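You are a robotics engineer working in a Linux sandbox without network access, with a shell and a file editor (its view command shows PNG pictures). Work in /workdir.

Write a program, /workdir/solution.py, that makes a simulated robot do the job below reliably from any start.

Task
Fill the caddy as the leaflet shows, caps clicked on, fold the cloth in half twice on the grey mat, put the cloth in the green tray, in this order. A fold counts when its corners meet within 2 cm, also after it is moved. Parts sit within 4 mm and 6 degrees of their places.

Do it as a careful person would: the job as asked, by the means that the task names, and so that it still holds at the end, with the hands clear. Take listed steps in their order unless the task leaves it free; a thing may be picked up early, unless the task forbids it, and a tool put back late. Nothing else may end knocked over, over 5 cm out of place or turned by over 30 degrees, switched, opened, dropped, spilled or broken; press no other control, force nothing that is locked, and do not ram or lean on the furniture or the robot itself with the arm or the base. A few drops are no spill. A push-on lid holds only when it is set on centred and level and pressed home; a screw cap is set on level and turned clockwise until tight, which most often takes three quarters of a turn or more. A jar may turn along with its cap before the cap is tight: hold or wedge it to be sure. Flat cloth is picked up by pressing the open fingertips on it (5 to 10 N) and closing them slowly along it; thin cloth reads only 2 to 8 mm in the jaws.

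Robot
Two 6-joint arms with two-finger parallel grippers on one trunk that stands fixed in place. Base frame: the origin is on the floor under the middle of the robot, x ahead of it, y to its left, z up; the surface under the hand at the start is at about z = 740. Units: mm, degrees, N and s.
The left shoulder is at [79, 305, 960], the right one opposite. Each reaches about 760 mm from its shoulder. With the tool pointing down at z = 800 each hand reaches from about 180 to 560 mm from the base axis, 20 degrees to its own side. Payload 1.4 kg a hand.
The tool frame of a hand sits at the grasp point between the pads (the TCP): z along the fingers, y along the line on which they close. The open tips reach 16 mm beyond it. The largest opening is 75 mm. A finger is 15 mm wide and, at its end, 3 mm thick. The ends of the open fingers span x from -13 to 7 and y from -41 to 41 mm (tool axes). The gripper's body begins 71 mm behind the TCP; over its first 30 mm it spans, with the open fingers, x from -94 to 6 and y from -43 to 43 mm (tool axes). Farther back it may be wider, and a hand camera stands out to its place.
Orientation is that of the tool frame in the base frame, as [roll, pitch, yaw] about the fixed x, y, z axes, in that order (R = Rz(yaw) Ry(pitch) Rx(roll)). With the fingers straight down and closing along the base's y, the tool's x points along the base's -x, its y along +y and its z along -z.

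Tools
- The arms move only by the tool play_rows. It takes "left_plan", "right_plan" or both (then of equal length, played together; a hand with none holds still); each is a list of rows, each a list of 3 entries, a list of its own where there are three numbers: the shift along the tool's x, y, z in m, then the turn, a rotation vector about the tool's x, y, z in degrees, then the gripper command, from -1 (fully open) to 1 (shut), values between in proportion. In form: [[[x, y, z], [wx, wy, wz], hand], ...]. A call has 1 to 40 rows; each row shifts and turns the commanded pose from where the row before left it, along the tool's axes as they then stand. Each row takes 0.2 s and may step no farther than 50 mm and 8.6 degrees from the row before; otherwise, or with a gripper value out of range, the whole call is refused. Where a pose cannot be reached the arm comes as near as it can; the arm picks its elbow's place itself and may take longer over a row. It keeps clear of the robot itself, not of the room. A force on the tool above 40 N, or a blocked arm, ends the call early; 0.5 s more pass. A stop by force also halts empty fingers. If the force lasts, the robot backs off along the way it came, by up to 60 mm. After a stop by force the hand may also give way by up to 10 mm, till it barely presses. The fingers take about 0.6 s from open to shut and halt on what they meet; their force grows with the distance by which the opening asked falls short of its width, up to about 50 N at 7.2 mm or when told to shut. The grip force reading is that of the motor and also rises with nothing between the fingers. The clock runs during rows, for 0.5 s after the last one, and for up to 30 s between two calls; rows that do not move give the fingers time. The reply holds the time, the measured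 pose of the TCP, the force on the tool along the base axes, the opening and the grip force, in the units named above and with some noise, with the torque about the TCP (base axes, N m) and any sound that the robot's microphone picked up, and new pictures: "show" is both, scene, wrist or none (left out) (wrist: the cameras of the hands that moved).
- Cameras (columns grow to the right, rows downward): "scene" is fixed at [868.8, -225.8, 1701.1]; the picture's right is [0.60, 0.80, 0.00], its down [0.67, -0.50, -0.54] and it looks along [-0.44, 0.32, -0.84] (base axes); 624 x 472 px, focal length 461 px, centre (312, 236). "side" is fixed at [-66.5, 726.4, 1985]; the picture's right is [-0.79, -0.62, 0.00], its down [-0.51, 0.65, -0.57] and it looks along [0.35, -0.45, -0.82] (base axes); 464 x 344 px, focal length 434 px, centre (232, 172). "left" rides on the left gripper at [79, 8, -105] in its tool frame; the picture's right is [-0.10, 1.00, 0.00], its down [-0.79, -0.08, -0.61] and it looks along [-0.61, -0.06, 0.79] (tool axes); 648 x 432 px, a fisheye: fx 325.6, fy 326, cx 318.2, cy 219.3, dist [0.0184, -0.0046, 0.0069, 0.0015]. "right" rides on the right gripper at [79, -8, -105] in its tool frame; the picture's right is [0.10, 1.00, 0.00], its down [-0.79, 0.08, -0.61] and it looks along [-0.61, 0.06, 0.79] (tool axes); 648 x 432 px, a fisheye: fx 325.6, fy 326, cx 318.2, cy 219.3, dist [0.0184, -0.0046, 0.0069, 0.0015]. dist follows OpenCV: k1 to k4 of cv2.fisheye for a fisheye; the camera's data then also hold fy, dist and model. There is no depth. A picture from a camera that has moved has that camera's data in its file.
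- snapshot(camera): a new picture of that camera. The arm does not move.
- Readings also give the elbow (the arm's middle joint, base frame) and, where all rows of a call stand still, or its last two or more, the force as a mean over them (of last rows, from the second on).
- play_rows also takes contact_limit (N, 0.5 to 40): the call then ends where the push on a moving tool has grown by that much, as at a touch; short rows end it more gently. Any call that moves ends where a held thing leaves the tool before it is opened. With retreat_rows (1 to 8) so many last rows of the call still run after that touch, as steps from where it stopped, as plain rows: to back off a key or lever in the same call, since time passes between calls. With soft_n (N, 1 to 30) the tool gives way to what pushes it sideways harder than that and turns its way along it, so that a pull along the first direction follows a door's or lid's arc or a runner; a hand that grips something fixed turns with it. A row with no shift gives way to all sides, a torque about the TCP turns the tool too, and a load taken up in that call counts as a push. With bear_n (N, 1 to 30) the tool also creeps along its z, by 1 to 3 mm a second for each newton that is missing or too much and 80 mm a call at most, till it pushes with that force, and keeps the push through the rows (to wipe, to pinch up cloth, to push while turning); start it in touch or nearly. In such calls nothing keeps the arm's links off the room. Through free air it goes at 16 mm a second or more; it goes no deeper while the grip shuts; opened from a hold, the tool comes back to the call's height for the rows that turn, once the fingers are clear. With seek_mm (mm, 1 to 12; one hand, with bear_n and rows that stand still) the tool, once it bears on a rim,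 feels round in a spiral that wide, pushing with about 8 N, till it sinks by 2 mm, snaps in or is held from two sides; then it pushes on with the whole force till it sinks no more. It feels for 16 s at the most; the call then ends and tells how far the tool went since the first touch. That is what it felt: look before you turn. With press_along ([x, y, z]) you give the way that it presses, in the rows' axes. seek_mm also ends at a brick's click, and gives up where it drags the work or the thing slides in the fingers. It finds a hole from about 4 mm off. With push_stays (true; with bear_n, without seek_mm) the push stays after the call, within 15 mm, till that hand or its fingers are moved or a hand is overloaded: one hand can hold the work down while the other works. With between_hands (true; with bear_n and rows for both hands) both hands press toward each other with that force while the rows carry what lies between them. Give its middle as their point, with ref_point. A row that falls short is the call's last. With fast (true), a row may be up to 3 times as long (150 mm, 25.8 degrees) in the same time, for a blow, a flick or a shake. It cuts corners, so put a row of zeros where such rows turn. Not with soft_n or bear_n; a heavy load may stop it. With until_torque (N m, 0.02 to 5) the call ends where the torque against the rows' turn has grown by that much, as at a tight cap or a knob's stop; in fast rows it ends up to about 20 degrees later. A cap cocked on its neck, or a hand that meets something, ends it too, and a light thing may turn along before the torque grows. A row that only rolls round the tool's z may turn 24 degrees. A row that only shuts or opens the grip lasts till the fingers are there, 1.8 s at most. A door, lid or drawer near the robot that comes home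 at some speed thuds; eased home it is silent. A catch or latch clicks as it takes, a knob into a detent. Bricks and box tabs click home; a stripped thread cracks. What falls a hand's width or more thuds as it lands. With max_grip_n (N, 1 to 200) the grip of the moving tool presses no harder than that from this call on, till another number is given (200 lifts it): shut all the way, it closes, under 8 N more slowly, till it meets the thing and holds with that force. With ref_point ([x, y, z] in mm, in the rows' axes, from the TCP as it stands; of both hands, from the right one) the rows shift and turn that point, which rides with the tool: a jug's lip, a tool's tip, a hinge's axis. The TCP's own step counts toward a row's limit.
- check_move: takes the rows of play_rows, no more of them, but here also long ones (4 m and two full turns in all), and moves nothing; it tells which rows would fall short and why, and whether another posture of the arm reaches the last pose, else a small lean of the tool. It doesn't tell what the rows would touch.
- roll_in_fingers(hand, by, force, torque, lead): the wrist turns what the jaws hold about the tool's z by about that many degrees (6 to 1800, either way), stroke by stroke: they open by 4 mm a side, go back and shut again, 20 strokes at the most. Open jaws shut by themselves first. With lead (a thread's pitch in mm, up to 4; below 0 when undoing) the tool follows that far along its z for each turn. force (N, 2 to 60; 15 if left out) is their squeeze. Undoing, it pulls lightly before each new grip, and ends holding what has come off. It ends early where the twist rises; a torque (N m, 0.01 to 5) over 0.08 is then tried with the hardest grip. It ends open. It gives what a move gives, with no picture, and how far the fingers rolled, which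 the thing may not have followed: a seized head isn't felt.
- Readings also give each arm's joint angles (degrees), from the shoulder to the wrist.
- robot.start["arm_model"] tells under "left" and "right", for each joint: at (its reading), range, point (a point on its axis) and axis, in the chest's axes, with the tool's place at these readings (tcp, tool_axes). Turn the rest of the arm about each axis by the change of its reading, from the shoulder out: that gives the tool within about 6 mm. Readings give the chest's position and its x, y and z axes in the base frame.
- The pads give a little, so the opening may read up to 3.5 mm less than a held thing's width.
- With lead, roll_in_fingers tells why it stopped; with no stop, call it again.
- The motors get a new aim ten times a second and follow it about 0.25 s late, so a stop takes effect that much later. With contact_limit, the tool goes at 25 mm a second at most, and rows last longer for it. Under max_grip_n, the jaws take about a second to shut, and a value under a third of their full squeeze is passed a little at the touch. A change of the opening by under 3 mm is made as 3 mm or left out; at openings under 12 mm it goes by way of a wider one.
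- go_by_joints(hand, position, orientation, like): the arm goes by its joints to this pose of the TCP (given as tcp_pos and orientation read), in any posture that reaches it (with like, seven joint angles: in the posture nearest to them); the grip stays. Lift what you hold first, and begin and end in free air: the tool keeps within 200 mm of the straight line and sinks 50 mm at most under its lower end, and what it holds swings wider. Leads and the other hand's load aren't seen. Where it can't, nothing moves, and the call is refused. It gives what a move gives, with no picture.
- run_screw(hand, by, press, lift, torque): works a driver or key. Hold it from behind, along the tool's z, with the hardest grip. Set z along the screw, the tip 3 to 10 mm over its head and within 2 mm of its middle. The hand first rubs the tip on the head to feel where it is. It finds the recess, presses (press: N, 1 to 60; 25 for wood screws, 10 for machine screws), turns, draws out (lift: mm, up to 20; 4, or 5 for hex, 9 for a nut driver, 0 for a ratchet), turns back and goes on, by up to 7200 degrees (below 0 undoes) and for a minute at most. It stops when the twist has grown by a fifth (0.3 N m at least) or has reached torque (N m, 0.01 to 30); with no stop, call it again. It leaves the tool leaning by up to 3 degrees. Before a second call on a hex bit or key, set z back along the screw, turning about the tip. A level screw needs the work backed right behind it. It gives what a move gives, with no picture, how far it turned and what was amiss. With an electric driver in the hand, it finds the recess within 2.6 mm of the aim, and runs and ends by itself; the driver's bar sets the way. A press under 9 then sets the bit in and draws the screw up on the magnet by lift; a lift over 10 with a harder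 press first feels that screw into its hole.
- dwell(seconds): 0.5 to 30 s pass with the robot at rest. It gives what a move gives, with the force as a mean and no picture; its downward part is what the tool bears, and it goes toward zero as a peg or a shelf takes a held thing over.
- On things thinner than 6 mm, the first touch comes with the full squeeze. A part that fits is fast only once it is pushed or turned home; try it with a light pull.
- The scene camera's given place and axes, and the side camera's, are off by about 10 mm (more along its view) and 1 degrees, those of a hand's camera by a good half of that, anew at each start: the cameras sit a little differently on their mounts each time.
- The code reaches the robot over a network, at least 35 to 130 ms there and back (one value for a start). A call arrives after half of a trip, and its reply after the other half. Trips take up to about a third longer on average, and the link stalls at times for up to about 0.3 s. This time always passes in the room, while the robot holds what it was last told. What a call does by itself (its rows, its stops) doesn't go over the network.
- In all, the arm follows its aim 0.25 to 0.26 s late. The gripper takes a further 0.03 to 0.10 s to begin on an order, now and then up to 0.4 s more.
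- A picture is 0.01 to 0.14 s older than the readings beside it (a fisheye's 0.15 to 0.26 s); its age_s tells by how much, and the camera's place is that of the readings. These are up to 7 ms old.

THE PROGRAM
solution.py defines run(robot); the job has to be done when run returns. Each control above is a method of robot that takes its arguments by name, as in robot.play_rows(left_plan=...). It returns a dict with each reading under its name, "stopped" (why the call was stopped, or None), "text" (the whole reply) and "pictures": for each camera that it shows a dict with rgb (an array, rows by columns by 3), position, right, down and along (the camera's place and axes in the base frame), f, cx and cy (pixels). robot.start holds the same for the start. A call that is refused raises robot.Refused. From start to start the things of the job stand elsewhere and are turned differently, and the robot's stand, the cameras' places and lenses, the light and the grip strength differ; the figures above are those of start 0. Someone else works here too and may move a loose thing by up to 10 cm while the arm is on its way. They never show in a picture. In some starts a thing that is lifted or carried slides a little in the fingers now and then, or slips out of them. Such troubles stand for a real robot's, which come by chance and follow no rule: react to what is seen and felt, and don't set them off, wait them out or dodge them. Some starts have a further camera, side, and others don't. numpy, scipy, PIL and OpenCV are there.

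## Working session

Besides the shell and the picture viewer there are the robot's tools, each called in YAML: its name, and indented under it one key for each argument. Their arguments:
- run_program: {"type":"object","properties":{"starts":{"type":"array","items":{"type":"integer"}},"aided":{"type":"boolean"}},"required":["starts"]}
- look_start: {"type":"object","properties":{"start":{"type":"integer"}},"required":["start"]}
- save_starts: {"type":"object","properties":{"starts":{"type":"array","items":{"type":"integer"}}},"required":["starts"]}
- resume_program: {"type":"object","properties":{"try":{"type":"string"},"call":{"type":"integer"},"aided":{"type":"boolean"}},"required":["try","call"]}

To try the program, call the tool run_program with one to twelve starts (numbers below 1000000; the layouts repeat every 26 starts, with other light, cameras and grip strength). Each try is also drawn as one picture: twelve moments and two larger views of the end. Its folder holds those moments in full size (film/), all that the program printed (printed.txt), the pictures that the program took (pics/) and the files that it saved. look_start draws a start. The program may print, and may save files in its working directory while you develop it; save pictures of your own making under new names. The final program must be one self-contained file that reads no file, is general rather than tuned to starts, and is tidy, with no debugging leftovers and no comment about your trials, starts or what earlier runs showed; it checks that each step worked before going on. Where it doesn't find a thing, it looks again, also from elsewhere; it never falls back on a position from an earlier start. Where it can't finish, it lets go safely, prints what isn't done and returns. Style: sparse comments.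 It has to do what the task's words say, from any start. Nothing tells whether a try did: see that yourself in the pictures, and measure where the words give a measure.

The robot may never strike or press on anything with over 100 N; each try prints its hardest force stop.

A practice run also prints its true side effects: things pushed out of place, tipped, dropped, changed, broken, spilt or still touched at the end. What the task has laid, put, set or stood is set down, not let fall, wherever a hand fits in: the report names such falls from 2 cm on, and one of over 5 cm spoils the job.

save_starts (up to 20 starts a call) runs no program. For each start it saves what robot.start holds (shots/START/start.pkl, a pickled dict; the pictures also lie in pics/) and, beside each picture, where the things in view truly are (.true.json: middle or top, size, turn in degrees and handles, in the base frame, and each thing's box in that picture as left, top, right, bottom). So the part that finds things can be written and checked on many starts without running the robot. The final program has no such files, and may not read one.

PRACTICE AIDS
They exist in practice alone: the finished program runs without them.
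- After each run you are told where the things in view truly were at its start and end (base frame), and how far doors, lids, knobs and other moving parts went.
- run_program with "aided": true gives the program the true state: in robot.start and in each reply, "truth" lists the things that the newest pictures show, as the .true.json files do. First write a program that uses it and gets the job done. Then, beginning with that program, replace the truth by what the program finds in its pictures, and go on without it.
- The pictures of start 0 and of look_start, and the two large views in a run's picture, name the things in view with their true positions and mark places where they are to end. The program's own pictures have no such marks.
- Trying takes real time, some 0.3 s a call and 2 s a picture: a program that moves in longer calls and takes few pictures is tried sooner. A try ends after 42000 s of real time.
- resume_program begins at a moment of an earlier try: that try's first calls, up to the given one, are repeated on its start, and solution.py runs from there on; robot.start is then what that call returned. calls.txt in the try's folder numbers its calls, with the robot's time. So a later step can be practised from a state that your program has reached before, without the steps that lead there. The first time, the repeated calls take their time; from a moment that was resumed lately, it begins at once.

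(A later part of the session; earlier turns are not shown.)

run_program:
  starts: [431,432,433,434,435,436,437,438,439,440]

```text
start 431: the program ran to its end; ended at 1398 s after 697 calls; force stops 0; side effects: none; picture: runs/221_start431/film.png
truly, at the start (base frame, mm): marker caddy middle [584.0, 212.0, 764.0], turned 44.0 degrees; black marker middle [373.0, 347.0, 755.0], turned -90.0 degrees; blue marker middle [373.0, 435.0, 755.0], turned -90.0 degrees; red marker middle [373.0, 305.0, 755.0], turned -90.0 degrees; green marker middle [373.0, 391.0, 755.0], turned -90.0 degrees; board eraser middle [639.0, 396.0, 755.0], turned -171.0 degrees; board spray bottle middle [513.0, 364.0, 798.0], turned -111.0 degrees; black marker cap middle [440.0, 250.0, 750.0], turned 77.0 degrees; blue marker cap middle [390.0, 174.0, 750.0], turned -156.0 degrees; red marker cap middle [291.0, 245.0, 750.0], turned 103.0 degrees; green marker cap middle [272.0, 350.0, 750.0], turned 65.0 degrees; cloth middle [450.0, -87.0, 744.0], its own corners [[284.0, 52.0, 743.0], [309.0, -252.0, 743.0], [616.0, -221.0, 743.0], [592.0, 67.0, 743.0]], 99% lying open; grey mat top [484.0, -55.0, 742.0], turned -90.0 degrees; tray top [641.0, -386.0, 744.0], turned -89.0 degrees
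truly, at the end (base frame, mm): marker caddy middle [584.0, 212.0, 764.0], turned 44.0 degrees; black marker middle [516.0, 188.0, 811.0], turned -82.0 degrees; blue marker middle [547.0, 218.0, 811.0], turned -52.0 degrees; red marker middle [579.0, 250.0, 811.0], turned -129.0 degrees; green marker middle [611.0, 280.0, 810.0], turned -39.0 degrees; board eraser middle [578.0, 178.0, 763.0], turned -135.0 degrees; board spray bottle middle [642.0, 240.0, 805.0], turned -45.0 degrees; black marker cap middle [516.0, 189.0, 866.0], turned -161.0 degrees; blue marker cap middle [547.0, 219.0, 865.0], turned 105.0 degrees; red marker cap middle [579.0, 250.0, 865.0], turned 154.0 degrees; green marker cap middle [611.0, 280.0, 865.0], turned 165.0 degrees; cloth middle [644.0, -397.0, 748.0], its own corners [[719.0, -465.0, 755.0], [717.0, -467.0, 753.0], [716.0, -465.0, 746.0], [718.0, -465.0, 756.0]], 26% lying open; grey mat top [484.0, -55.0, 742.0], turned -90.0 degrees; tray top [635.0, -385.0, 744.0], turned -89.0 degrees
Done

start 432: the program ran to its end; ended at 1177 s after 606 calls; force stops 0; side effects: none; picture: runs/221_start432/film.png
truly, at the start (base frame, mm): marker caddy middle [461.0, 209.0, 763.0], turned -90.0 degrees; black marker middle [323.0, 297.0, 755.0], turned -90.0 degrees; blue marker middle [323.0, 385.0, 755.0], turned -90.0 degrees; red marker middle [323.0, 255.0, 755.0], turned -90.0 degrees; green marker middle [323.0, 341.0, 755.0], turned -90.0 degrees; board eraser middle [592.0, 278.0, 755.0], turned 123.0 degrees; board spray bottle middle [276.0, 198.0, 798.0], turned 2.0 degrees; black marker cap middle [455.0, 365.0, 750.0], turned 0.0 degrees; blue marker cap middle [239.0, 141.0, 750.0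], turned 23.0 degrees; red marker cap middle [629.0, 163.0, 750.0], turned -41.0 degrees; green marker cap middle [311.0, 132.0, 750.0], turned -89.0 degrees; cloth middle [464.0, -108.0, 744.0], its own corners [[281.0, 8.0, 743.0], [346.0, -291.0, 743.0], [646.0, -219.0, 741.0], [585.0, 63.0, 743.0]], 99% lying open; grey mat top [434.0, -105.0, 742.0], turned -90.0 degrees; tray top [643.0, -401.0, 744.0], turned -77.0 degrees
truly, at the end (base frame, mm): marker caddy middle [461.0, 209.0, 763.0], turned -90.0 degrees; black marker middle [492.0, 276.0, 810.0], turned -129.0 degrees; blue marker middle [490.0, 230.0, 810.0], turned -135.0 degrees; red marker middle [491.0, 187.0, 810.0], turned -154.0 degrees; green marker middle [490.0, 143.0, 810.0], turned -146.0 degrees; board eraser middle [440.0, 236.0, 761.0], turned 90.0 degrees; board spray bottle middle [440.0, 148.0, 804.0], turned 76.0 degrees; black marker cap middle [492.0, 276.0, 864.0], turned 130.0 degrees; blue marker cap middle [490.0, 230.0, 864.0], turned 169.0 degrees; red marker cap middle [491.0, 187.0, 864.0], turned -151.0 degrees; green marker cap middle [490.0, 143.0, 864.0], turned -161.0 degrees; cloth middle [647.0, -419.0, 751.0], its own corners [[728.0, -475.0, 752.0], [728.0, -474.0, 748.0], [734.0, -477.0, 746.0], [731.0, -473.0, 752.0]], 26% lying open; grey mat top [434.0, -105.0, 742.0], turned -90.0 degrees; tray top [636.0, -409.0, 744.0], turned -80.0 degrees
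Done

start 433: the program ran to its end; ended at 1340 s after 662 calls; force stops 0; side effects: none; picture: runs/221_start433/film.png
truly, at the start (base frame, mm): marker caddy middle [545.0, 237.0, 763.0], turned -96.0 degrees; black marker middle [373.0, 347.0, 755.0], turned -90.0 degrees; blue marker middle [373.0, 435.0, 755.0], turned -90.0 degrees; red marker middle [373.0, 305.0, 755.0], turned -90.0 degrees; green marker middle [373.0, 391.0, 755.0], turned -90.0 degrees; board eraser middle [605.0, 419.0, 755.0], turned 142.0 degrees; board spray bottle middle [338.0, 228.0, 798.0], turned -17.0 degrees; black marker cap middle [270.0, 293.0, 750.0], turned 165.0 degrees; blue marker cap middle [417.0, 198.0, 750.0], turned 142.0 degrees; red marker cap middle [645.0, 216.0, 750.0], turned 117.0 degrees; green marker cap middle [354.0, 155.0, 751.0], turned 98.0 degrees; cloth middle [521.0, -68.0, 744.0], its own corners [[337.0, 46.0, 743.0], [405.0, -252.0, 743.0], [704.0, -178.0, 741.0], [640.0, 104.0, 743.0]], 99% lying open; grey mat top [484.0, -55.0, 742.0], turned -90.0 degrees; tray top [549.0, -382.0, 744.0], turned -86.0 degrees
truly, at the end (base frame, mm): marker caddy middle [545.0, 237.0, 763.0], turned -96.0 degrees; black marker middle [582.0, 300.0, 810.0], turned -132.0 degrees; blue marker middle [578.0, 255.0, 810.0], turned -112.0 degrees; red marker middle [573.0, 212.0, 810.0], turned -131.0 degrees; green marker middle [569.0, 167.0, 810.0], turned -51.0 degrees; board eraser middle [528.0, 264.0, 761.0], turned -95.0 degrees; board spray bottle middle [521.0, 178.0, 804.0], turned 21.0 degrees; black marker cap middle [582.0, 300.0, 864.0], turned 147.0 degrees; blue marker cap middle [578.0, 255.0, 864.0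], turned -175.0 degrees; red marker cap middle [573.0, 212.0, 864.0], turned -106.0 degrees; green marker cap middle [569.0, 167.0, 864.0], turned -140.0 degrees; cloth middle [538.0, -395.0, 748.0], its own corners [[599.0, -472.0, 752.0], [601.0, -474.0, 750.0], [590.0, -476.0, 751.0], [603.0, -469.0, 753.0]], 26% lying open; grey mat top [484.0, -55.0, 742.0], turned -90.0 degrees; tray top [532.0, -377.0, 744.0], turned -96.0 degrees
Done

start 434: the program ran to its end; ended at 1571 s after 774 calls; force stops 0; side effects: none; picture: runs/221_start434/film.png
truly, at the start (base frame, mm): marker caddy middle [691.0, 256.0, 763.0], turned 2.0 degrees; black marker middle [473.0, 397.0, 755.0], turned -90.0 degrees; blue marker middle [473.0, 485.0, 755.0], turned -90.0 degrees; red marker middle [473.0, 355.0, 755.0], turned -90.0 degrees; green marker middle [473.0, 441.0, 755.0], turned -90.0 degrees; board eraser middle [718.0, 420.0, 755.0], turned 51.0 degrees; board spray bottle middle [516.0, 222.0, 798.0], turned 91.0 degrees; black marker cap middle [392.0, 222.0, 750.0], turned -145.0 degrees; blue marker cap middle [440.0, 222.0, 750.0], turned -79.0 degrees; red marker cap middle [358.0, 466.0, 750.0], turned -42.0 degrees; green marker cap middle [533.0, 302.0, 750.0], turned -52.0 degrees; cloth middle [584.0, -5.0, 744.0], its own corners [[413.0, 127.0, 743.0], [450.0, -176.0, 743.0], [755.0, -132.0, 743.0], [720.0, 153.0, 743.0]], 99% lying open; grey mat top [584.0, -5.0, 742.0], turned -90.0 degrees; tray top [759.0, -339.0, 744.0], turned -96.0 degrees
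truly, at the end (base frame, mm): marker caddy middle [691.0, 256.0, 763.0], turned 2.0 degrees; black marker middle [624.0, 283.0, 810.0], turned -132.0 degrees; blue marker middle [669.0, 285.0, 810.0], turned -151.0 degrees; red marker middle [712.0, 287.0, 810.0], turned -133.0 degrees; green marker middle [755.0, 289.0, 810.0], turned -128.0 degrees; board eraser middle [665.0, 235.0, 761.0], turned 1.0 degrees; board spray bottle middle [752.0, 238.0, 804.0], turned 56.0 degrees; black marker cap middle [624.0, 283.0, 864.0], turned 134.0 degrees; blue marker cap middle [669.0, 285.0, 864.0], turned -175.0 degrees; red marker cap middle [712.0, 287.0, 864.0], turned -180.0 degrees; green marker cap middle [755.0, 289.0, 864.0], turned 162.0 degrees; cloth middle [752.0, -355.0, 750.0], its own corners [[826.0, -423.0, 748.0], [825.0, -422.0, 746.0], [821.0, -419.0, 745.0], [821.0, -410.0, 765.0]], 26% lying open; grey mat top [584.0, -5.0, 742.0], turned -90.0 degrees; tray top [737.0, -332.0, 744.0], turned -96.0 degrees
Done

start 435: the program ran to its end; ended at 1290 s after 645 calls; force stops 0; side effects: none; picture: runs/221_start435/film.png
truly, at the start (base frame, mm): marker caddy middle [594.0, 340.0, 763.0], turned 20.0 degrees; black marker middle [373.0, 397.0, 755.0], turned -90.0 degrees; blue marker middle [373.0, 485.0, 755.0], turned -90.0 degrees; red marker middle [373.0, 355.0, 755.0], turned -90.0 degrees; green marker middle [373.0, 441.0, 755.0], turned -90.0 degrees; board eraser middle [714.0, 474.0, 755.0], turned -168.0 degrees; board spray bottle middle [455.0, 248.0, 798.0], turned 80.0 degrees; black marker cap middle [329.0, 261.0, 750.0], turned -118.0 degrees; blue marker cap middle [257.0, 318.0, 750.0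], turned -71.0 degrees; red marker cap middle [521.0, 462.0, 750.0], turned 68.0 degrees; green marker cap middle [276.0, 413.0, 750.0], turned -89.0 degrees; cloth middle [507.0, -25.0, 744.0], its own corners [[322.0, 87.0, 743.0], [393.0, -210.0, 743.0], [691.0, -132.0, 741.0], [624.0, 148.0, 743.0]], 99% lying open; grey mat top [484.0, -5.0, 742.0], turned -90.0 degrees; tray top [647.0, -322.0, 744.0], turned -82.0 degrees
truly, at the end (base frame, mm): marker caddy middle [594.0, 340.0, 763.0], turned 20.0 degrees; black marker middle [521.0, 346.0, 810.0], turned -128.0 degrees; blue marker middle [562.0, 361.0, 810.0], turned -125.0 degrees; red marker middle [605.0, 377.0, 810.0], turned -115.0 degrees; green marker middle [647.0, 390.0, 810.0], turned -126.0 degrees; board eraser middle [574.0, 312.0, 761.0], turned -160.0 degrees; board spray bottle middle [657.0, 340.0, 804.0], turned 102.0 degrees; black marker cap middle [521.0, 346.0, 864.0], turned 141.0 degrees; blue marker cap middle [562.0, 361.0, 864.0], turned 140.0 degrees; red marker cap middle [605.0, 377.0, 864.0], turned 152.0 degrees; green marker cap middle [647.0, 390.0, 864.0], turned 122.0 degrees; cloth middle [644.0, -351.0, 748.0], its own corners [[724.0, -418.0, 749.0], [724.0, -413.0, 746.0], [723.0, -414.0, 745.0], [724.0, -405.0, 749.0]], 26% lying open; grey mat top [484.0, -5.0, 742.0], turned -90.0 degrees; tray top [634.0, -335.0, 744.0], turned -84.0 degrees
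Done

start 436: the program ran to its end; ended at 1330 s after 639 calls; force stops 0; side effects: none; picture: runs/221_start436/film.png
truly, at the start (base frame, mm): marker caddy middle [478.0, 255.0, 763.0], turned -85.0 degrees; black marker middle [323.0, 347.0, 755.0], turned -90.0 degrees; blue marker middle [323.0, 435.0, 755.0], turned -90.0 degrees; red marker middle [323.0, 305.0, 755.0], turned -90.0 degrees; green marker middle [323.0, 391.0, 755.0], turned -90.0 degrees; board eraser middle [468.0, 405.0, 755.0], turned 8.0 degrees; board spray bottle middle [364.0, 215.0, 798.0], turned -176.0 degrees; black marker cap middle [289.0, 151.0, 750.0], turned 169.0 degrees; blue marker cap middle [383.0, 150.0, 750.0], turned 16.0 degrees; red marker cap middle [564.0, 329.0, 750.0], turned -90.0 degrees; green marker cap middle [579.0, 263.0, 750.0], turned -129.0 degrees; cloth middle [396.0, -65.0, 744.0], its own corners [[214.0, 51.0, 741.0], [278.0, -247.0, 743.0], [578.0, -176.0, 743.0], [517.0, 106.0, 743.0]], 99% lying open; grey mat top [434.0, -55.0, 742.0], turned -90.0 degrees; tray top [592.0, -380.0, 744.0], turned -102.0 degrees
truly, at the end (base frame, mm): marker caddy middle [479.0, 256.0, 763.0], turned -85.0 degrees; black marker middle [502.0, 323.0, 810.0], turned -126.0 degrees; blue marker middle [507.0, 281.0, 810.0], turned -92.0 degrees; red marker middle [511.0, 236.0, 810.0], turned -148.0 degrees; green marker middle [513.0, 193.0, 810.0], turned -60.0 degrees; board eraser middle [455.0, 279.0, 761.0], turned -85.0 degrees; board spray bottle middle [464.0, 195.0, 804.0], turned 110.0 degrees; black marker cap middle [502.0, 323.0, 864.0], turned 138.0 degrees; blue marker cap middle [507.0, 281.0, 864.0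], turned 153.0 degrees; red marker cap middle [511.0, 236.0, 864.0], turned 155.0 degrees; green marker cap middle [513.0, 193.0, 864.0], turned -14.0 degrees; cloth middle [598.0, -393.0, 748.0], its own corners [[656.0, -475.0, 753.0], [656.0, -476.0, 751.0], [656.0, -473.0, 745.0], [657.0, -475.0, 755.0]], 26% lying open; grey mat top [434.0, -55.0, 742.0], turned -90.0 degrees; tray top [592.0, -380.0, 744.0], turned -102.0 degrees
Done

start 437: the program ran to its end; ended at 1159 s after 574 calls; force stops 0; side effects: none; picture: runs/221_start437/film.png
truly, at the start (base frame, mm): marker caddy middle [605.0, 261.0, 763.0], turned -141.0 degrees; black marker middle [373.0, 347.0, 755.0], turned -90.0 degrees; blue marker middle [373.0, 435.0, 755.0], turned -90.0 degrees; red marker middle [373.0, 305.0, 755.0], turned -90.0 degrees; green marker middle [373.0, 391.0, 755.0], turned -90.0 degrees; board eraser middle [635.0, 418.0, 755.0], turned -29.0 degrees; board spray bottle middle [365.0, 224.0, 798.0], turned 97.0 degrees; black marker cap middle [474.0, 282.0, 750.0], turned 130.0 degrees; blue marker cap middle [299.0, 168.0, 750.0], turned -164.0 degrees; red marker cap middle [459.0, 169.0, 750.0], turned 7.0 degrees; green marker cap middle [377.0, 165.0, 750.0], turned 116.0 degrees; cloth middle [524.0, -80.0, 744.0], its own corners [[355.0, 56.0, 743.0], [386.0, -248.0, 743.0], [692.0, -211.0, 741.0], [663.0, 76.0, 743.0]], 99% lying open; grey mat top [484.0, -55.0, 742.0], turned -90.0 degrees; tray top [708.0, -372.0, 744.0], turned -86.0 degrees
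truly, at the end (base frame, mm): marker caddy middle [605.0, 261.0, 763.0], turned -141.0 degrees; black marker middle [675.0, 280.0, 810.0], turned -125.0 degrees; blue marker middle [642.0, 252.0, 810.0], turned -135.0 degrees; red marker middle [607.0, 224.0, 810.0], turned -144.0 degrees; green marker middle [574.0, 196.0, 810.0], turned -44.0 degrees; board eraser middle [613.0, 294.0, 761.0], turned 39.0 degrees; board spray bottle middle [543.0, 238.0, 804.0], turned 17.0 degrees; black marker cap middle [675.0, 280.0, 864.0], turned 119.0 degrees; blue marker cap middle [642.0, 252.0, 864.0], turned 122.0 degrees; red marker cap middle [607.0, 224.0, 864.0], turned 119.0 degrees; green marker cap middle [574.0, 196.0, 864.0], turned -110.0 degrees; cloth middle [689.0, -386.0, 748.0], its own corners [[769.0, -451.0, 751.0], [770.0, -448.0, 747.0], [771.0, -448.0, 745.0], [766.0, -439.0, 749.0]], 27% lying open; grey mat top [484.0, -55.0, 742.0], turned -90.0 degrees; tray top [686.0, -370.0, 744.0], turned -86.0 degrees
Done

start 438: the program ran to its end; ended at 1218 s after 589 calls; force stops 0; side effects: none; picture: runs/221_start438/film.png
truly, at the start (base frame, mm): marker caddy middle [589.0, 200.0, 763.0], turned -90.0 degrees; black marker middle [423.0, 297.0, 755.0], turned -90.0 degrees; blue marker middle [423.0, 385.0, 755.0], turned -90.0 degrees; red marker middle [423.0, 255.0, 755.0], turned -90.0 degrees; green marker middle [423.0, 341.0, 755.0], turned -90.0 degrees; board eraser middle [595.0, 369.0, 755.0], turned -155.0 degrees; board spray bottle middle [480.0, 180.0, 798.0], turned -35.0 degrees; black marker cap middle [350.0, 95.0, 750.0], turned 29.0 degrees; blue marker cap middle [322.0, 309.0, 750.0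], turned 0.0 degrees; red marker cap middle [674.0, 239.0, 750.0], turned 13.0 degrees; green marker cap middle [475.0, 123.0, 750.0], turned -176.0 degrees; cloth middle [582.0, -85.0, 744.0], its own corners [[408.0, 44.0, 743.0], [451.0, -259.0, 743.0], [755.0, -209.0, 741.0], [715.0, 77.0, 743.0]], 99% lying open; grey mat top [534.0, -105.0, 742.0], turned -90.0 degrees; tray top [609.0, -443.0, 744.0], turned -91.0 degrees
truly, at the end (base frame, mm): marker caddy middle [589.0, 200.0, 763.0], turned -90.0 degrees; black marker middle [620.0, 265.0, 810.0], turned -66.0 degrees; blue marker middle [619.0, 222.0, 810.0], turned -103.0 degrees; red marker middle [619.0, 178.0, 810.0], turned -110.0 degrees; green marker middle [619.0, 135.0, 810.0], turned -54.0 degrees; board eraser middle [568.0, 226.0, 761.0], turned 90.0 degrees; board spray bottle middle [571.0, 138.0, 804.0], turned -66.0 degrees; black marker cap middle [620.0, 265.0, 864.0], turned 169.0 degrees; blue marker cap middle [619.0, 222.0, 864.0], turned 156.0 degrees; red marker cap middle [619.0, 178.0, 864.0], turned 145.0 degrees; green marker cap middle [619.0, 135.0, 864.0], turned -116.0 degrees; cloth middle [604.0, -458.0, 749.0], its own corners [[669.0, -540.0, 756.0], [669.0, -528.0, 754.0], [677.0, -520.0, 755.0], [674.0, -525.0, 757.0]], 27% lying open; grey mat top [534.0, -105.0, 742.0], turned -90.0 degrees; tray top [598.0, -444.0, 744.0], turned -93.0 degrees
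Done

start 439: the program ran to its end; ended at 776 s after 336 calls; force stops 0; side effects: none; picture: runs/221_start439/film.png
truly, at the start (base frame, mm): marker caddy middle [540.0, 184.0, 763.0], turned -91.0 degrees; black marker middle [373.0, 297.0, 755.0], turned -90.0 degrees; blue marker middle [373.0, 385.0, 755.0], turned -90.0 degrees; red marker middle [373.0, 255.0, 755.0], turned -90.0 degrees; green marker middle [373.0, 341.0, 755.0], turned -90.0 degrees; board eraser middle [633.0, 368.0, 755.0], turned -149.0 degrees; board spray bottle middle [518.0, 320.0, 798.0], turned -155.0 degrees; black marker cap middle [306.0, 106.0, 750.0], turned 169.0 degrees; blue marker cap middle [408.0, 153.0, 750.0], turned 133.0 degrees; red marker cap middle [688.0, 108.0, 750.0], turned 177.0 degrees; green marker cap middle [425.0, 99.0, 750.0], turned -174.0 degrees; cloth middle [439.0, -120.0, 744.0], its own corners [[269.0, 13.0, 741.0], [304.0, -290.0, 743.0], [609.0, -248.0, 743.0], [576.0, 38.0, 743.0]], 99% lying open; grey mat top [484.0, -105.0, 742.0], turned -90.0 degrees; tray top [595.0, -416.0, 744.0], turned -98.0 degrees
truly, at the end (base frame, mm): marker caddy middle [540.0, 184.0, 763.0], turned -91.0 degrees; black marker middle [571.0, 248.0, 810.0], turned -87.0 degrees; blue marker middle [570.0, 204.0, 810.0], turned -63.0 degrees; red marker middle [569.0, 160.0, 810.0], turned -86.0 degrees; green marker middle [569.0, 118.0, 810.0], turned -28.0 degrees; board eraser middle [633.0, 368.0, 755.0], turned -149.0 degrees; board spray bottle middle [518.0, 320.0, 798.0], turned -155.0 degrees; black marker cap middle [306.0, 106.0, 750.0], turned 169.0 degrees; blue marker cap middle [408.0, 153.0, 750.0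], turned 133.0 degrees; red marker cap middle [706.0, 52.0, 750.0], turned 179.0 degrees; green marker cap middle [569.0, 118.0, 864.0], turned -131.0 degrees; cloth middle [439.0, -120.0, 744.0], its own corners [[269.0, 13.0, 741.0], [304.0, -290.0, 743.0], [609.0, -248.0, 743.0], [576.0, 38.0, 743.0]], 99% lying open; grey mat top [484.0, -105.0, 742.0], turned -90.0 degrees; tray top [595.0, -416.0, 744.0], turned -98.0 degrees
Stopped, as the red cap is not in its place. Not done: filling the caddy, the first fold, the second fold, putting the cloth into the tray

start 440: the program ran to its end; ended at 1149 s after 581 calls; force stops 0; side effects: none; picture: runs/221_start440/film.png
truly, at the start (base frame, mm): marker caddy middle [494.0, 211.0, 763.0], turned -103.0 degrees; black marker middle [323.0, 297.0, 755.0], turned -90.0 degrees; blue marker middle [323.0, 385.0, 755.0], turned -90.0 degrees; red marker middle [323.0, 255.0, 755.0], turned -90.0 degrees; green marker middle [323.0, 341.0, 755.0], turned -90.0 degrees; board eraser middle [544.0, 371.0, 755.0], turned -23.0 degrees; board spray bottle middle [612.0, 156.0, 798.0], turned 4.0 degrees; black marker cap middle [314.0, 115.0, 750.0], turned 28.0 degrees; blue marker cap middle [235.0, 128.0, 750.0], turned -21.0 degrees; red marker cap middle [294.0, 151.0, 750.0], turned -113.0 degrees; green marker cap middle [276.0, 432.0, 750.0], turned -65.0 degrees; cloth middle [481.0, -129.0, 744.0], its own corners [[315.0, 10.0, 743.0], [340.0, -294.0, 743.0], [647.0, -263.0, 741.0], [623.0, 24.0, 743.0]], 99% lying open; grey mat top [434.0, -105.0, 742.0], turned -90.0 degrees; tray top [644.0, -424.0, 744.0], turned -105.0 degrees
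truly, at the end (base frame, mm): marker caddy middle [494.0, 211.0, 763.0], turned -103.0 degrees; black marker middle [539.0, 268.0, 810.0], turned -130.0 degrees; blue marker middle [529.0, 226.0, 810.0], turned -56.0 degrees; red marker middle [518.0, 183.0, 810.0], turned -77.0 degrees; green marker middle [509.0, 140.0, 810.0], turned -58.0 degrees; board eraser middle [480.0, 244.0, 761.0], turned 77.0 degrees; board spray bottle middle [459.0, 157.0, 804.0], turned -45.0 degrees; black marker cap middle [539.0, 268.0, 864.0], turned 123.0 degrees; blue marker cap middle [529.0, 226.0, 864.0], turned 150.0 degrees; red marker cap middle [518.0, 183.0, 864.0], turned -125.0 degrees; green marker cap middle [509.0, 140.0, 864.0], turned -166.0 degrees; cloth middle [641.0, -442.0, 748.0], its own corners [[691.0, -529.0, 755.0], [692.0, -534.0, 747.0], [691.0, -529.0, 745.0], [693.0, -527.0, 756.0]], 27% lying open; grey mat top [434.0, -105.0, 742.0], turned -90.0 degrees; tray top [638.0, -428.0, 744.0], turned -107.0 degrees
Done
```

```bash
cd /workdir; ls runs/221_start439/pics | grep png | sort -n | tail -22 | sed 's/.png//' | tr '\n' ' '; tail -32 runs/221_start439/calls.txt | awk '{printf "%s:%s ",$2,substr($4,1,1)}'; echo; for s in 434 438; do echo $s $(ls runs/221_start$s/pics | grep png | sort -n | tail -20 | sed 's/.png//' | tr '\n' ' '); done; N=$(ls runs/221_start439/pics | grep png | sort -n | tail -12 | sed 's/_.*//' | tr '\n' ',' | sed 's/,$//'); ./pm.sh 4 221_start439:$N
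```

```text
316_left 318_left 320_left 324_left 326_left 328_left 331_left 334_left 337_left 340_left 342_left 346_left 349_left 351_left 354_left 357_left 360_left 364_left 367_left 371_left 373_left 376_left 670.2:p 671.0:p 677.1:p 682.7:p 683.5:p 688.8:p 689.6:p 692.8:p 695.4:p 696.2:p 700.6:p 701.4:p 707.0:p 712.1:p 713.0:p 720.0:p 725.1:p 730.1:p 730.9:p 732.5:p 735.6:p 737.1:p 742.1:p 746.8:p 747.6:p 755.2:p 756.1:p 762.8:p 767.7:p 768.5:p 770.4:p 776.0:p 
434 651_right 667_right 672_right 684_right 687_right 699_left 706_right 719_left 726_right 729_right 741_right 744_right 748_right 763_right 777_right 793_right 807_right 817_right 829_right 831_right
438 488_right 507_right 510_right 514_right 525_right 528_right 541_right 553_right 557_right 567_right 570_right 583_left 590_right 594_right 608_right 611_right 614_right 630_right 641_right 643_right
```

View /workdir/tmp/a.png

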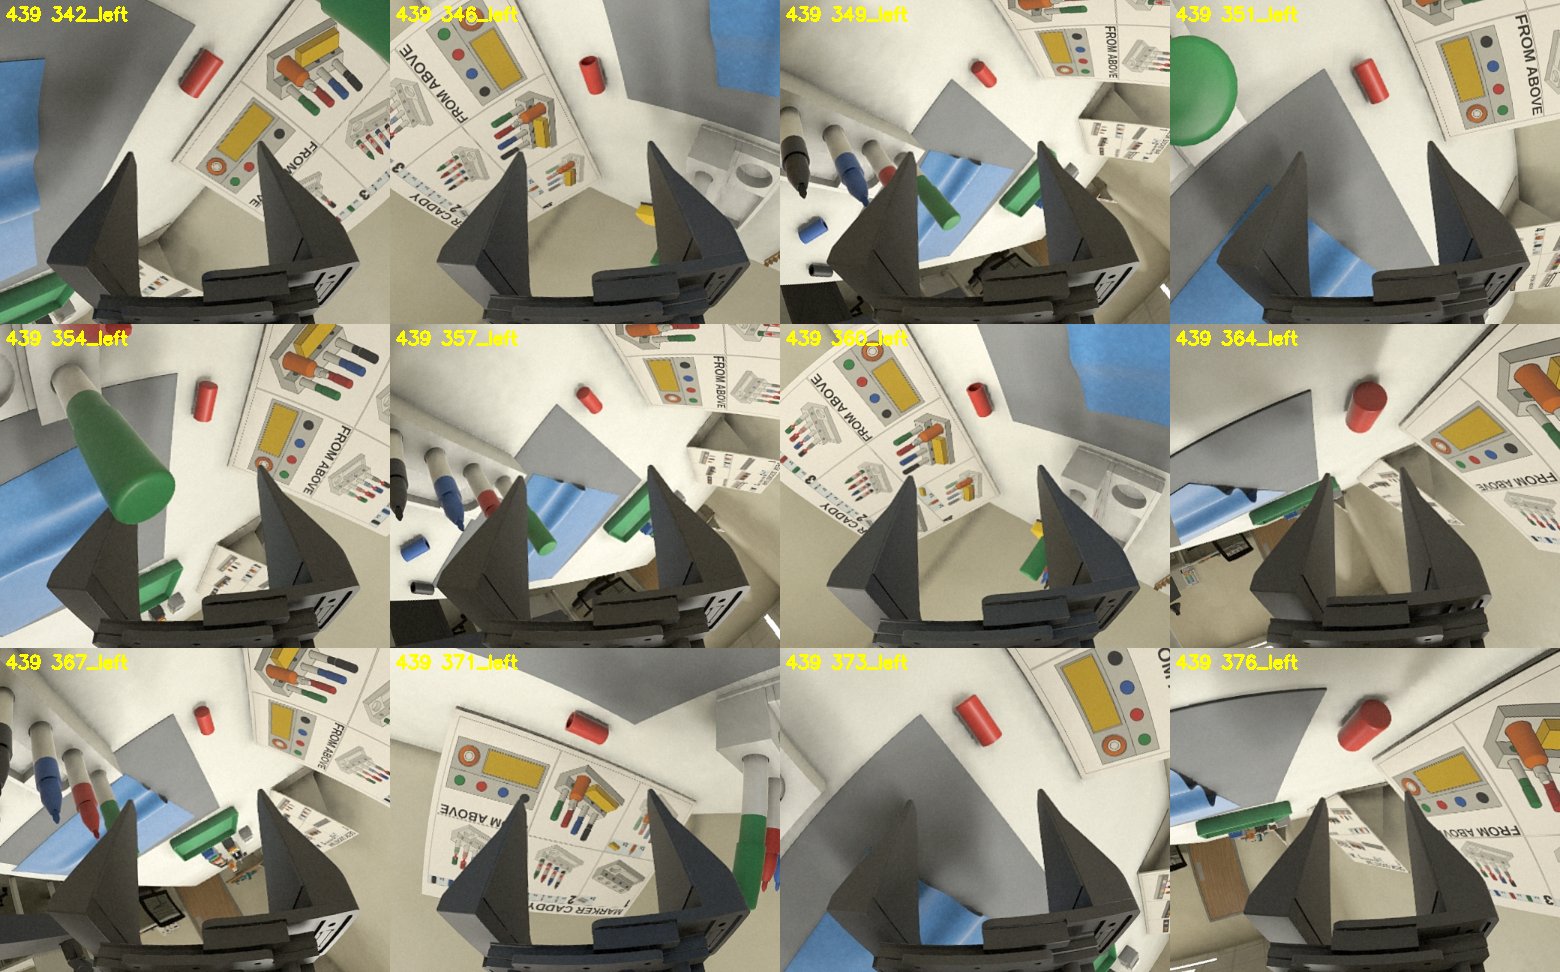

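```bash
cd /workdir && ./var.sh none "[dict(n='a',steps=['survey','fill'])]" dbg full; grep -n "def glide" -A16 src/g_motion.py; grep -n "def line" -A8 src/c_arm.py; grep -n "def shift" -A12 src/*.py | grep -v tray | head -16; cat > t204.py <<'EOF'
from t193 import *
d=latest()[23];F=sorted(glob.glob(d+'/ck_*'),key=lambda f:int(f.split('ck_')[1].split('_')[0]));print([f.split('/')[-1] for f in F])
b=load([f for f in F if 'green-cap' in f][0]);cap=[c for c in b.caps if c.colour=='red'][0];print(cap.middle(),cap.pose.R[:,2],b.mat.p)
cap.pose=cap.pose.shifted(np.array([18,-56,0.]))
for k in range(4):
    cap.failures=k
    try: st,seat=b.plan(cap,b.seat(cap))
    except Stuck as e: print(e);continue
    a=st.arm;print(k,b.desc(st),round(b.plan_cost),seat.base is not None,st.way.round(),st.opening,[round(float(a.slack(a.joints(st.tool.shifted(t*st.way)))),1) for t in (0,.25,.5,.75,1)],a.joints(st.tool).round())
EOF
python3 t204.py; ls runs/221_start439/pics | grep png | sort -n | tail -40 | head -19| sed 's/.png//' | tr '\n' ' '
```

```text
68:    def glide(self, arm, goal, step=20., free=True):
69-        path = arm.line(goal, step)
70-        if arm.slack(path).min() < -1:
71-            raise Stuck('a straight move is out of reach')
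72-        self.follow({arm: path}, free)
73-
74-    def nudge(self, arm, shift, point=(0., 0., 0.), rows=1, free=True):
75-        """Shifts a point of the tool a little, by the three strong joints, which move more finely than the wrist."""
76-        change = np.linalg.solve(arm.levers(point)[:, :3], shift)
77-        moved = np.r_[np.abs(change) > .025, [False] * 3]
78-        path = arm.q + np.outer(np.arange(1, rows + 1) / rows, np.r_[change, 0, 0, 0] * moved)
79-        self.play({arm: np.where(moved, arm.orders(path), arm.order)})
80-        if free and arm.force[2] < 6:
81-            arm.order = arm.order + .5 * moved * np.clip(arm.q - path[-1], -1, 1)
82-
83-    def settle(self, arm, target, point=(0., 0., 0.), within=.7, tries=4):
84-        for _ in range(tries):
120:    def line(self, goal, step=25., start=None):
121-        start = start or self.tool()
122-        n = int(max(norm(goal.p - start.p) / step, norm(turn_of(start.R.T @ goal.R)) / 5)) + 1
123-        return self.joints(start.toward(goal, np.arange(1, n + 1) / n))
124-
125-    def sweep(self, vias, step=30.):
126-        """A path through joint space, in steps that rows can take."""
127-        path, start = [], self.q
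128-        for via in vias:
src/b_shapes.py:31:    def shifted(self, v):
src/b_shapes.py-32-        return Pose(self.p + v, self.R)
src/b_shapes.py-33-
src/b_shapes.py-34-    def toward(self, other, t):
src/b_shapes.py-35-        t = np.asarray(t, float)[..., None]
src/b_shapes.py-36-        return Pose(self.p + t * (other.p - self.p), self.R @ turn(t * turn_of(self.R.T @ other.R)))
src/b_shapes.py-37-
src/b_shapes.py-38-
src/b_shapes.py-39-def flat(x, y, z, yaw=0.):
src/b_shapes.py-40-    return Pose([x, y, z], rot(2, yaw))
src/b_shapes.py-41-
src/b_shapes.py-42-
src/b_shapes.py-43-class Solid:
--
src/h_survey.py:84:    def shift(self, thing, pose):
src/h_survey.py-85-        """Moves a thing, with all that sits in it."""
['ck_78_survey_168.9.pkl', 'ck_131_green-marker_318.1.pkl', 'ck_161_red-marker_377.6.pkl', 'ck_189_blue-marker_435.5.pkl', 'ck_218_black-marker_487.9.pkl', 'ck_254_green-cap_536.9.pkl', 'ck_280_red-cap_582.2.pkl', 'ck_316_blue-cap_648.5.pkl', 'ck_347_black-cap_708.8.pkl', 'ck_399_eraser_799.2.pkl', 'ck_438_bottle_867.9.pkl', 'ck_440_eraser_870.7.pkl', 'ck_442_fill_875.1.pkl']
[487.3 391.6 759.4] [0. 0. 1.] [474. -98. 742.]
0 left tilt 54 q5 -54 q6 95 27 True [ 0.  0. 48.] 47.0 [23.0, 23.0, 23.0, 23.1, 23.1] [ 18.  57.  76.  53. -54.  95.]
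1 left tilt 42 q5 -42 q6 81 29 True [ 0.  0. 45.] 47.0 [37.4, 37.4, 37.4, 37.4, 37.4] [ 14.  50.  85.  41. -42.  81.]
2 left tilt 54 q5 -53 q6 79 29 True [ 0.  0. 47.] 47.0 [34.5, 34.5, 34.5, 34.5, 34.5] [ 18.  50.  91.  33. -53.  79.]
3 left tilt 42 q5 -42 q6 88 31 True [ 0.  0. 47.] 47.0 [29.6, 29.6, 29.6, 29.6, 29.6] [ 14.  53.  79.  49. -42.  88.]
207_left 218_left 220_left 232_left 235_left 238_left 244_left 247_left 252_left 262_left 265_left 267_left 270_left 283_left 285_left 288_left 294_left 299_left 316_left 
```

```bash
cd /workdir && N=$(ls runs/221_start439/pics | grep png | sort -n | tail -32 | head -20 | sed 's/_.*//' | tr '\n' ',' | sed 's/,$//'); sed 's/(390,324)/(300,250)/' pm.sh > pm2.sh; bash pm2.sh 5 221_start439:$N
```

```text
(no output)
```

View /workdir/tmp/a.png

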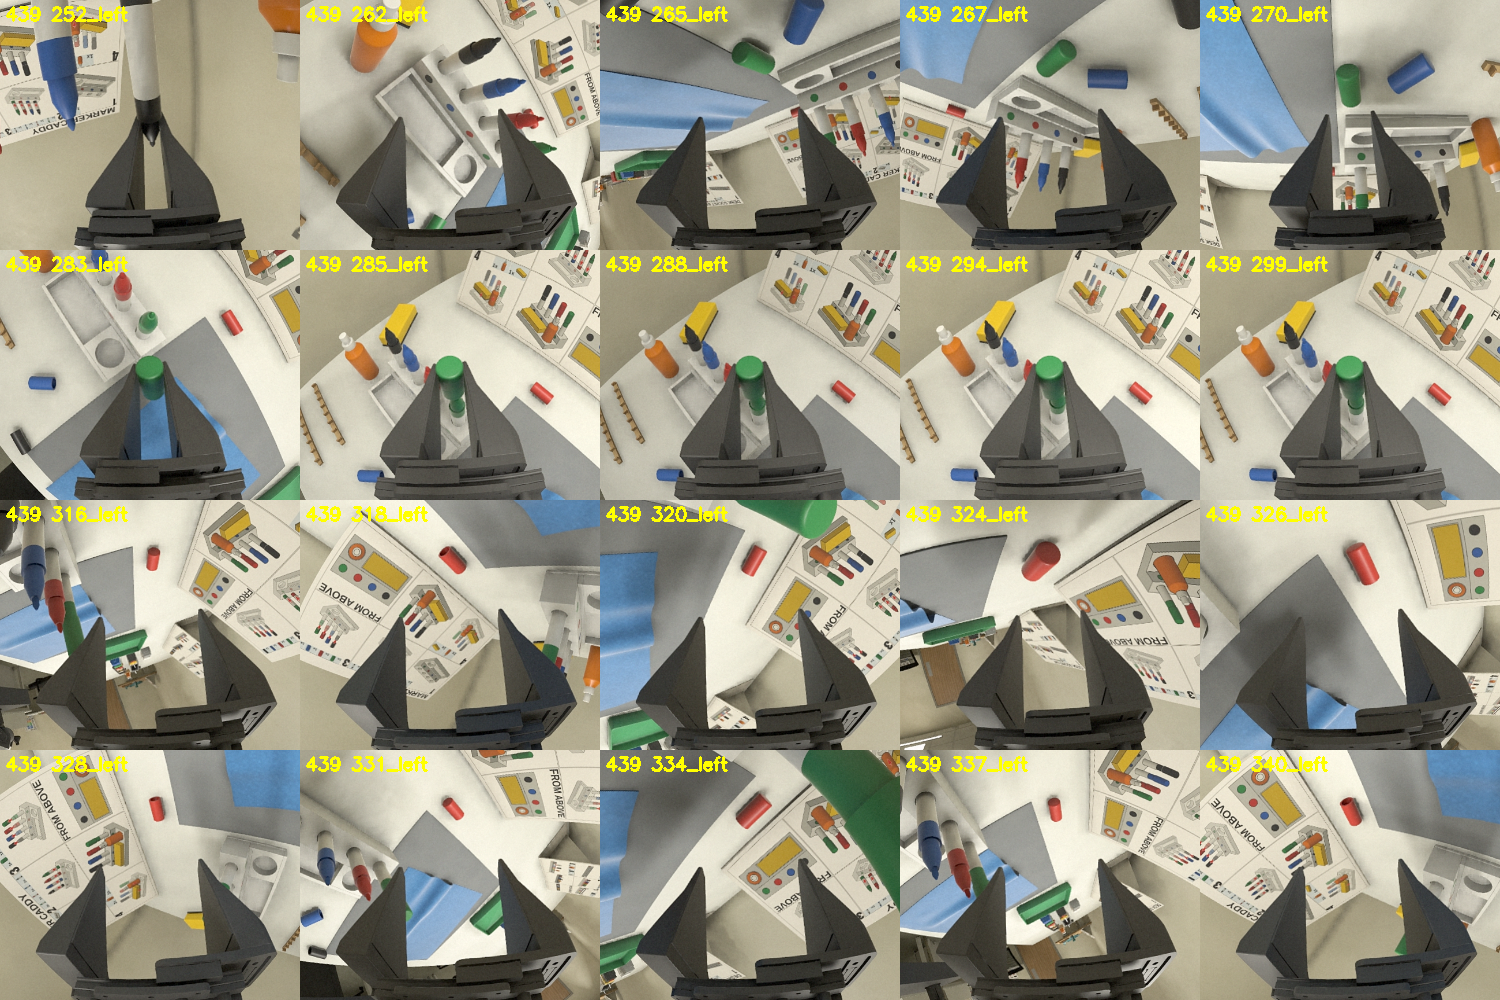

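```bash
cd /workdir && cat > t204.py <<'EOF'
from t193 import *
d=latest()[23];F=sorted(glob.glob(d+'/ck_*'),key=lambda f:int(f.split('ck_')[1].split('_')[0]))
b=load(F[0]);cap=[c for c in b.caps if c.colour=='red'][0];P=cap.pose.shifted(np.array([18,-56,0.]));cap.pose=P
if P.R[1,2]<0: P=P*END_FOR_END
cap.pose=P;print(cap.middle(),P.R[:,2],'now',b.taking(cap))
s=b.sequence()
with b.foreseen(s[:s.index(cap)]): print('later',b.taking(cap))
seat=b.clearing_ahead(cap)
if seat:
    c,st=b.choose(cap,b.takes(cap),seat);print('bring',c,st and b.desc(st),st and st.arm.slack(st.arm.joints(st.tool)))
b=load([f for f in F if 'green-cap' in f][0]);cap=[c for c in b.caps if c.colour=='red'][0];cap.pose=P
print([(o.arm.side,o.skew,round(o.cost.min())) for o in b.takes(cap)])
for k in range(4):
    cap.failures=k
    try: st,seat=b.plan(cap,b.seat(cap))
    except Stuck as e: print(e);continue
    a=st.arm;print(k,b.desc(st),round(b.plan_cost),seat.base is not None,st.way.round(),st.opening,[round(float(a.slack(a.joints(st.tool.shifted(t*st.way)))),1) for t in (0,.25,.5,.75,1)],a.joints(st.tool).round())
    print('   ',[round(float(a.slack(a.joints(st.tool.shifted(t*unit(st.tool.p-SHOULDER[a.side]))))),1) for t in (1,2,4,8)])
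EOF
python3 t204.py; grep -n "def slack" -A6 src/*.py | cut -c1-200; N=$(ls runs/221_start439/pics | grep png | sort -n | awk -F_ '$1+0>=100 && $1+0<=175 {print $1}' | head -20 | tr '\n' ',' | sed 's/,$//'); bash pm2.sh 5 221_start439:$N
```

```text
[696.7  59.2 750.7] [-1.   0.1  0. ] now 100.0
later 100.0
[]
no hand can bring the red cap to its place
no hand can bring the red cap to its place
no hand can bring the red cap to its place
no hand can bring the red cap to its place
src/c_arm.py:88:    def slack(self, q):
src/c_arm.py-89-        """Degrees left to the nearest joint limit (the stretched elbow counts as one)."""
src/c_arm.py-90-        stretched = 20 + np.clip(.8 * drift(self.offsets)[0][0], 0, 8)
src/c_arm.py-91-        room = np.minimum(q - Q_LOW - [0, 0, stretched, 0, 0, 0], Q_HIGH - q).min(-1)
src/c_arm.py-92-        return np.where(np.isnan(room), -99., room)
src/c_arm.py-93-
src/c_arm.py-94-    def balls(self, q, opening, load=None):
```

View /workdir/tmp/a.png

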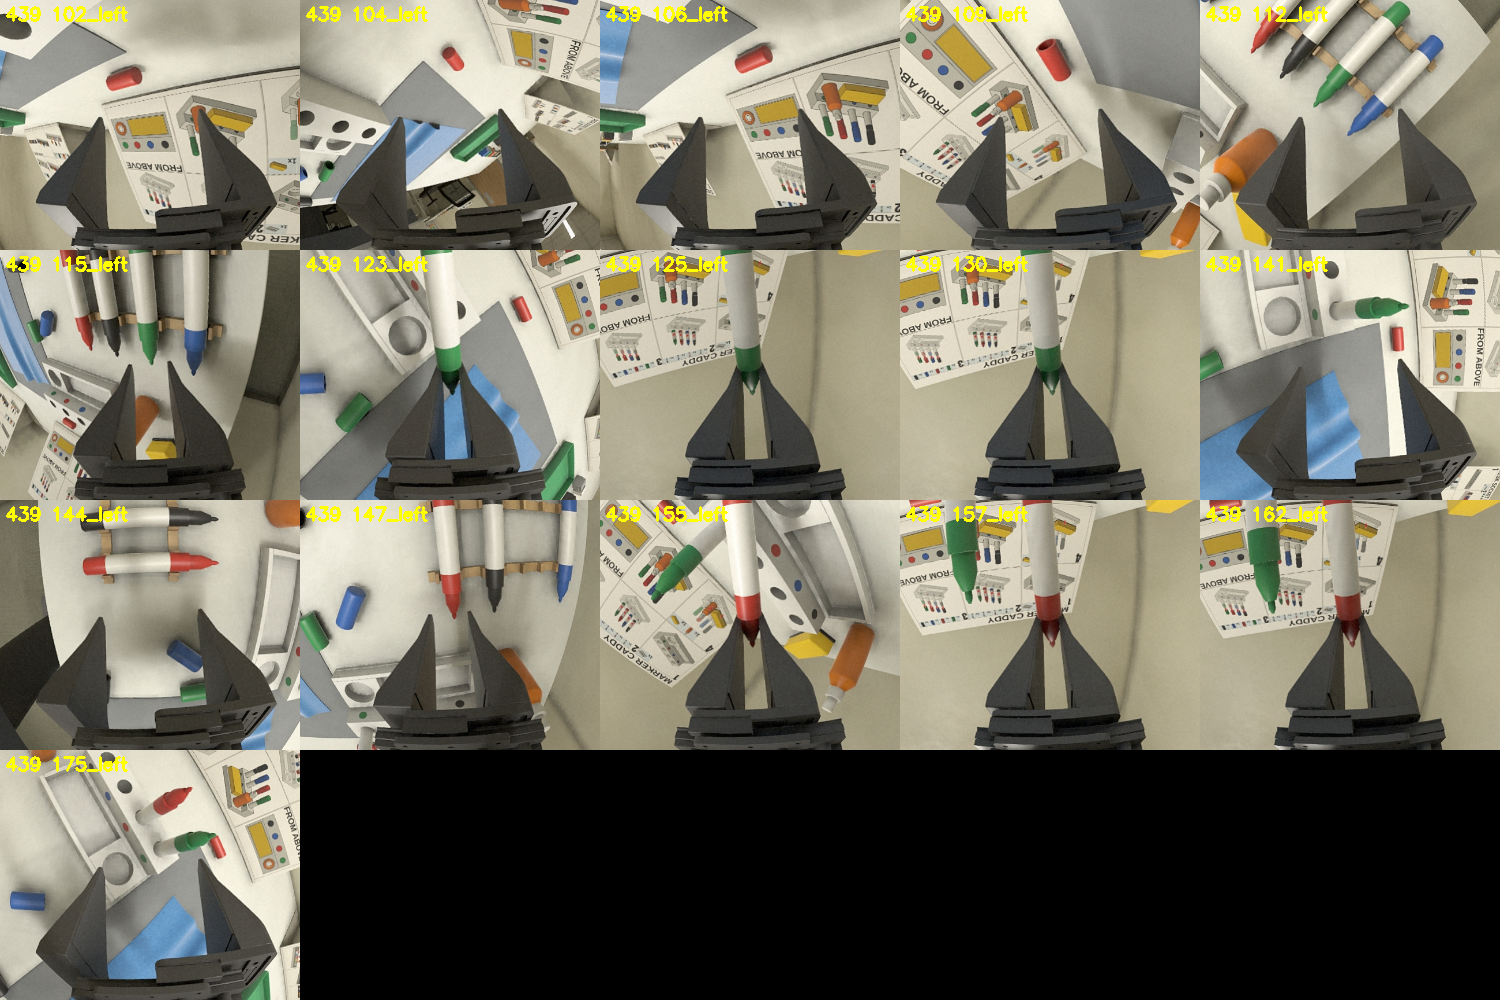

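```bash
cd /workdir && python3 build.py final && cmp solution.py dev/final220.txt && echo same; wc -l solution.py; grep -n "def " src/m_cloth.py | head -80
```

```text
same
2594 solution.py
12:    def near_corners(self):
26:    def draw_in(self, corners):
41:    def holding(self, arm, spot, way, pitch=0., also=(), lean=0.):
48:    def pick(self, arm, corner, edges, depth, layers, facings):
50:        def place():
80:    def unroll(self, hinges, layers):
86:        def poses(short, *ups):
109:    def facings(self, arm, edge):
117:    def take_corners(self, corners, edge):
141:    def site(self):
159:    def far_corners(self, corners, known=()):
173:    def stretched(self, edge, back, up, yaw):
179:    def spread(self, edge, *vias):
182:    def fold_once(self):
211:    def fold_again(self):
253:    def even_up(self, arm, corner, edges, inset, leeway, below, ways=np.eye(3), widest=np.inf):
281:    def left_behind(self, view, corner, inward):
287:    def tray_place(self):
290:    def tray_grip(self, place, goal):
303:    def shift_tray(self, goal):
325:    def dock(self, corner):
332:    def trailing(self, spot, way, vias):
336:    def all_lifted(self, corner, edges):
346:    def nip(self, corner, edges):
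372:    def tow(self):
391:    def tips(self, corner, edges):
403:    def flatten(self, corner, out):
416:    def stow(self):
```

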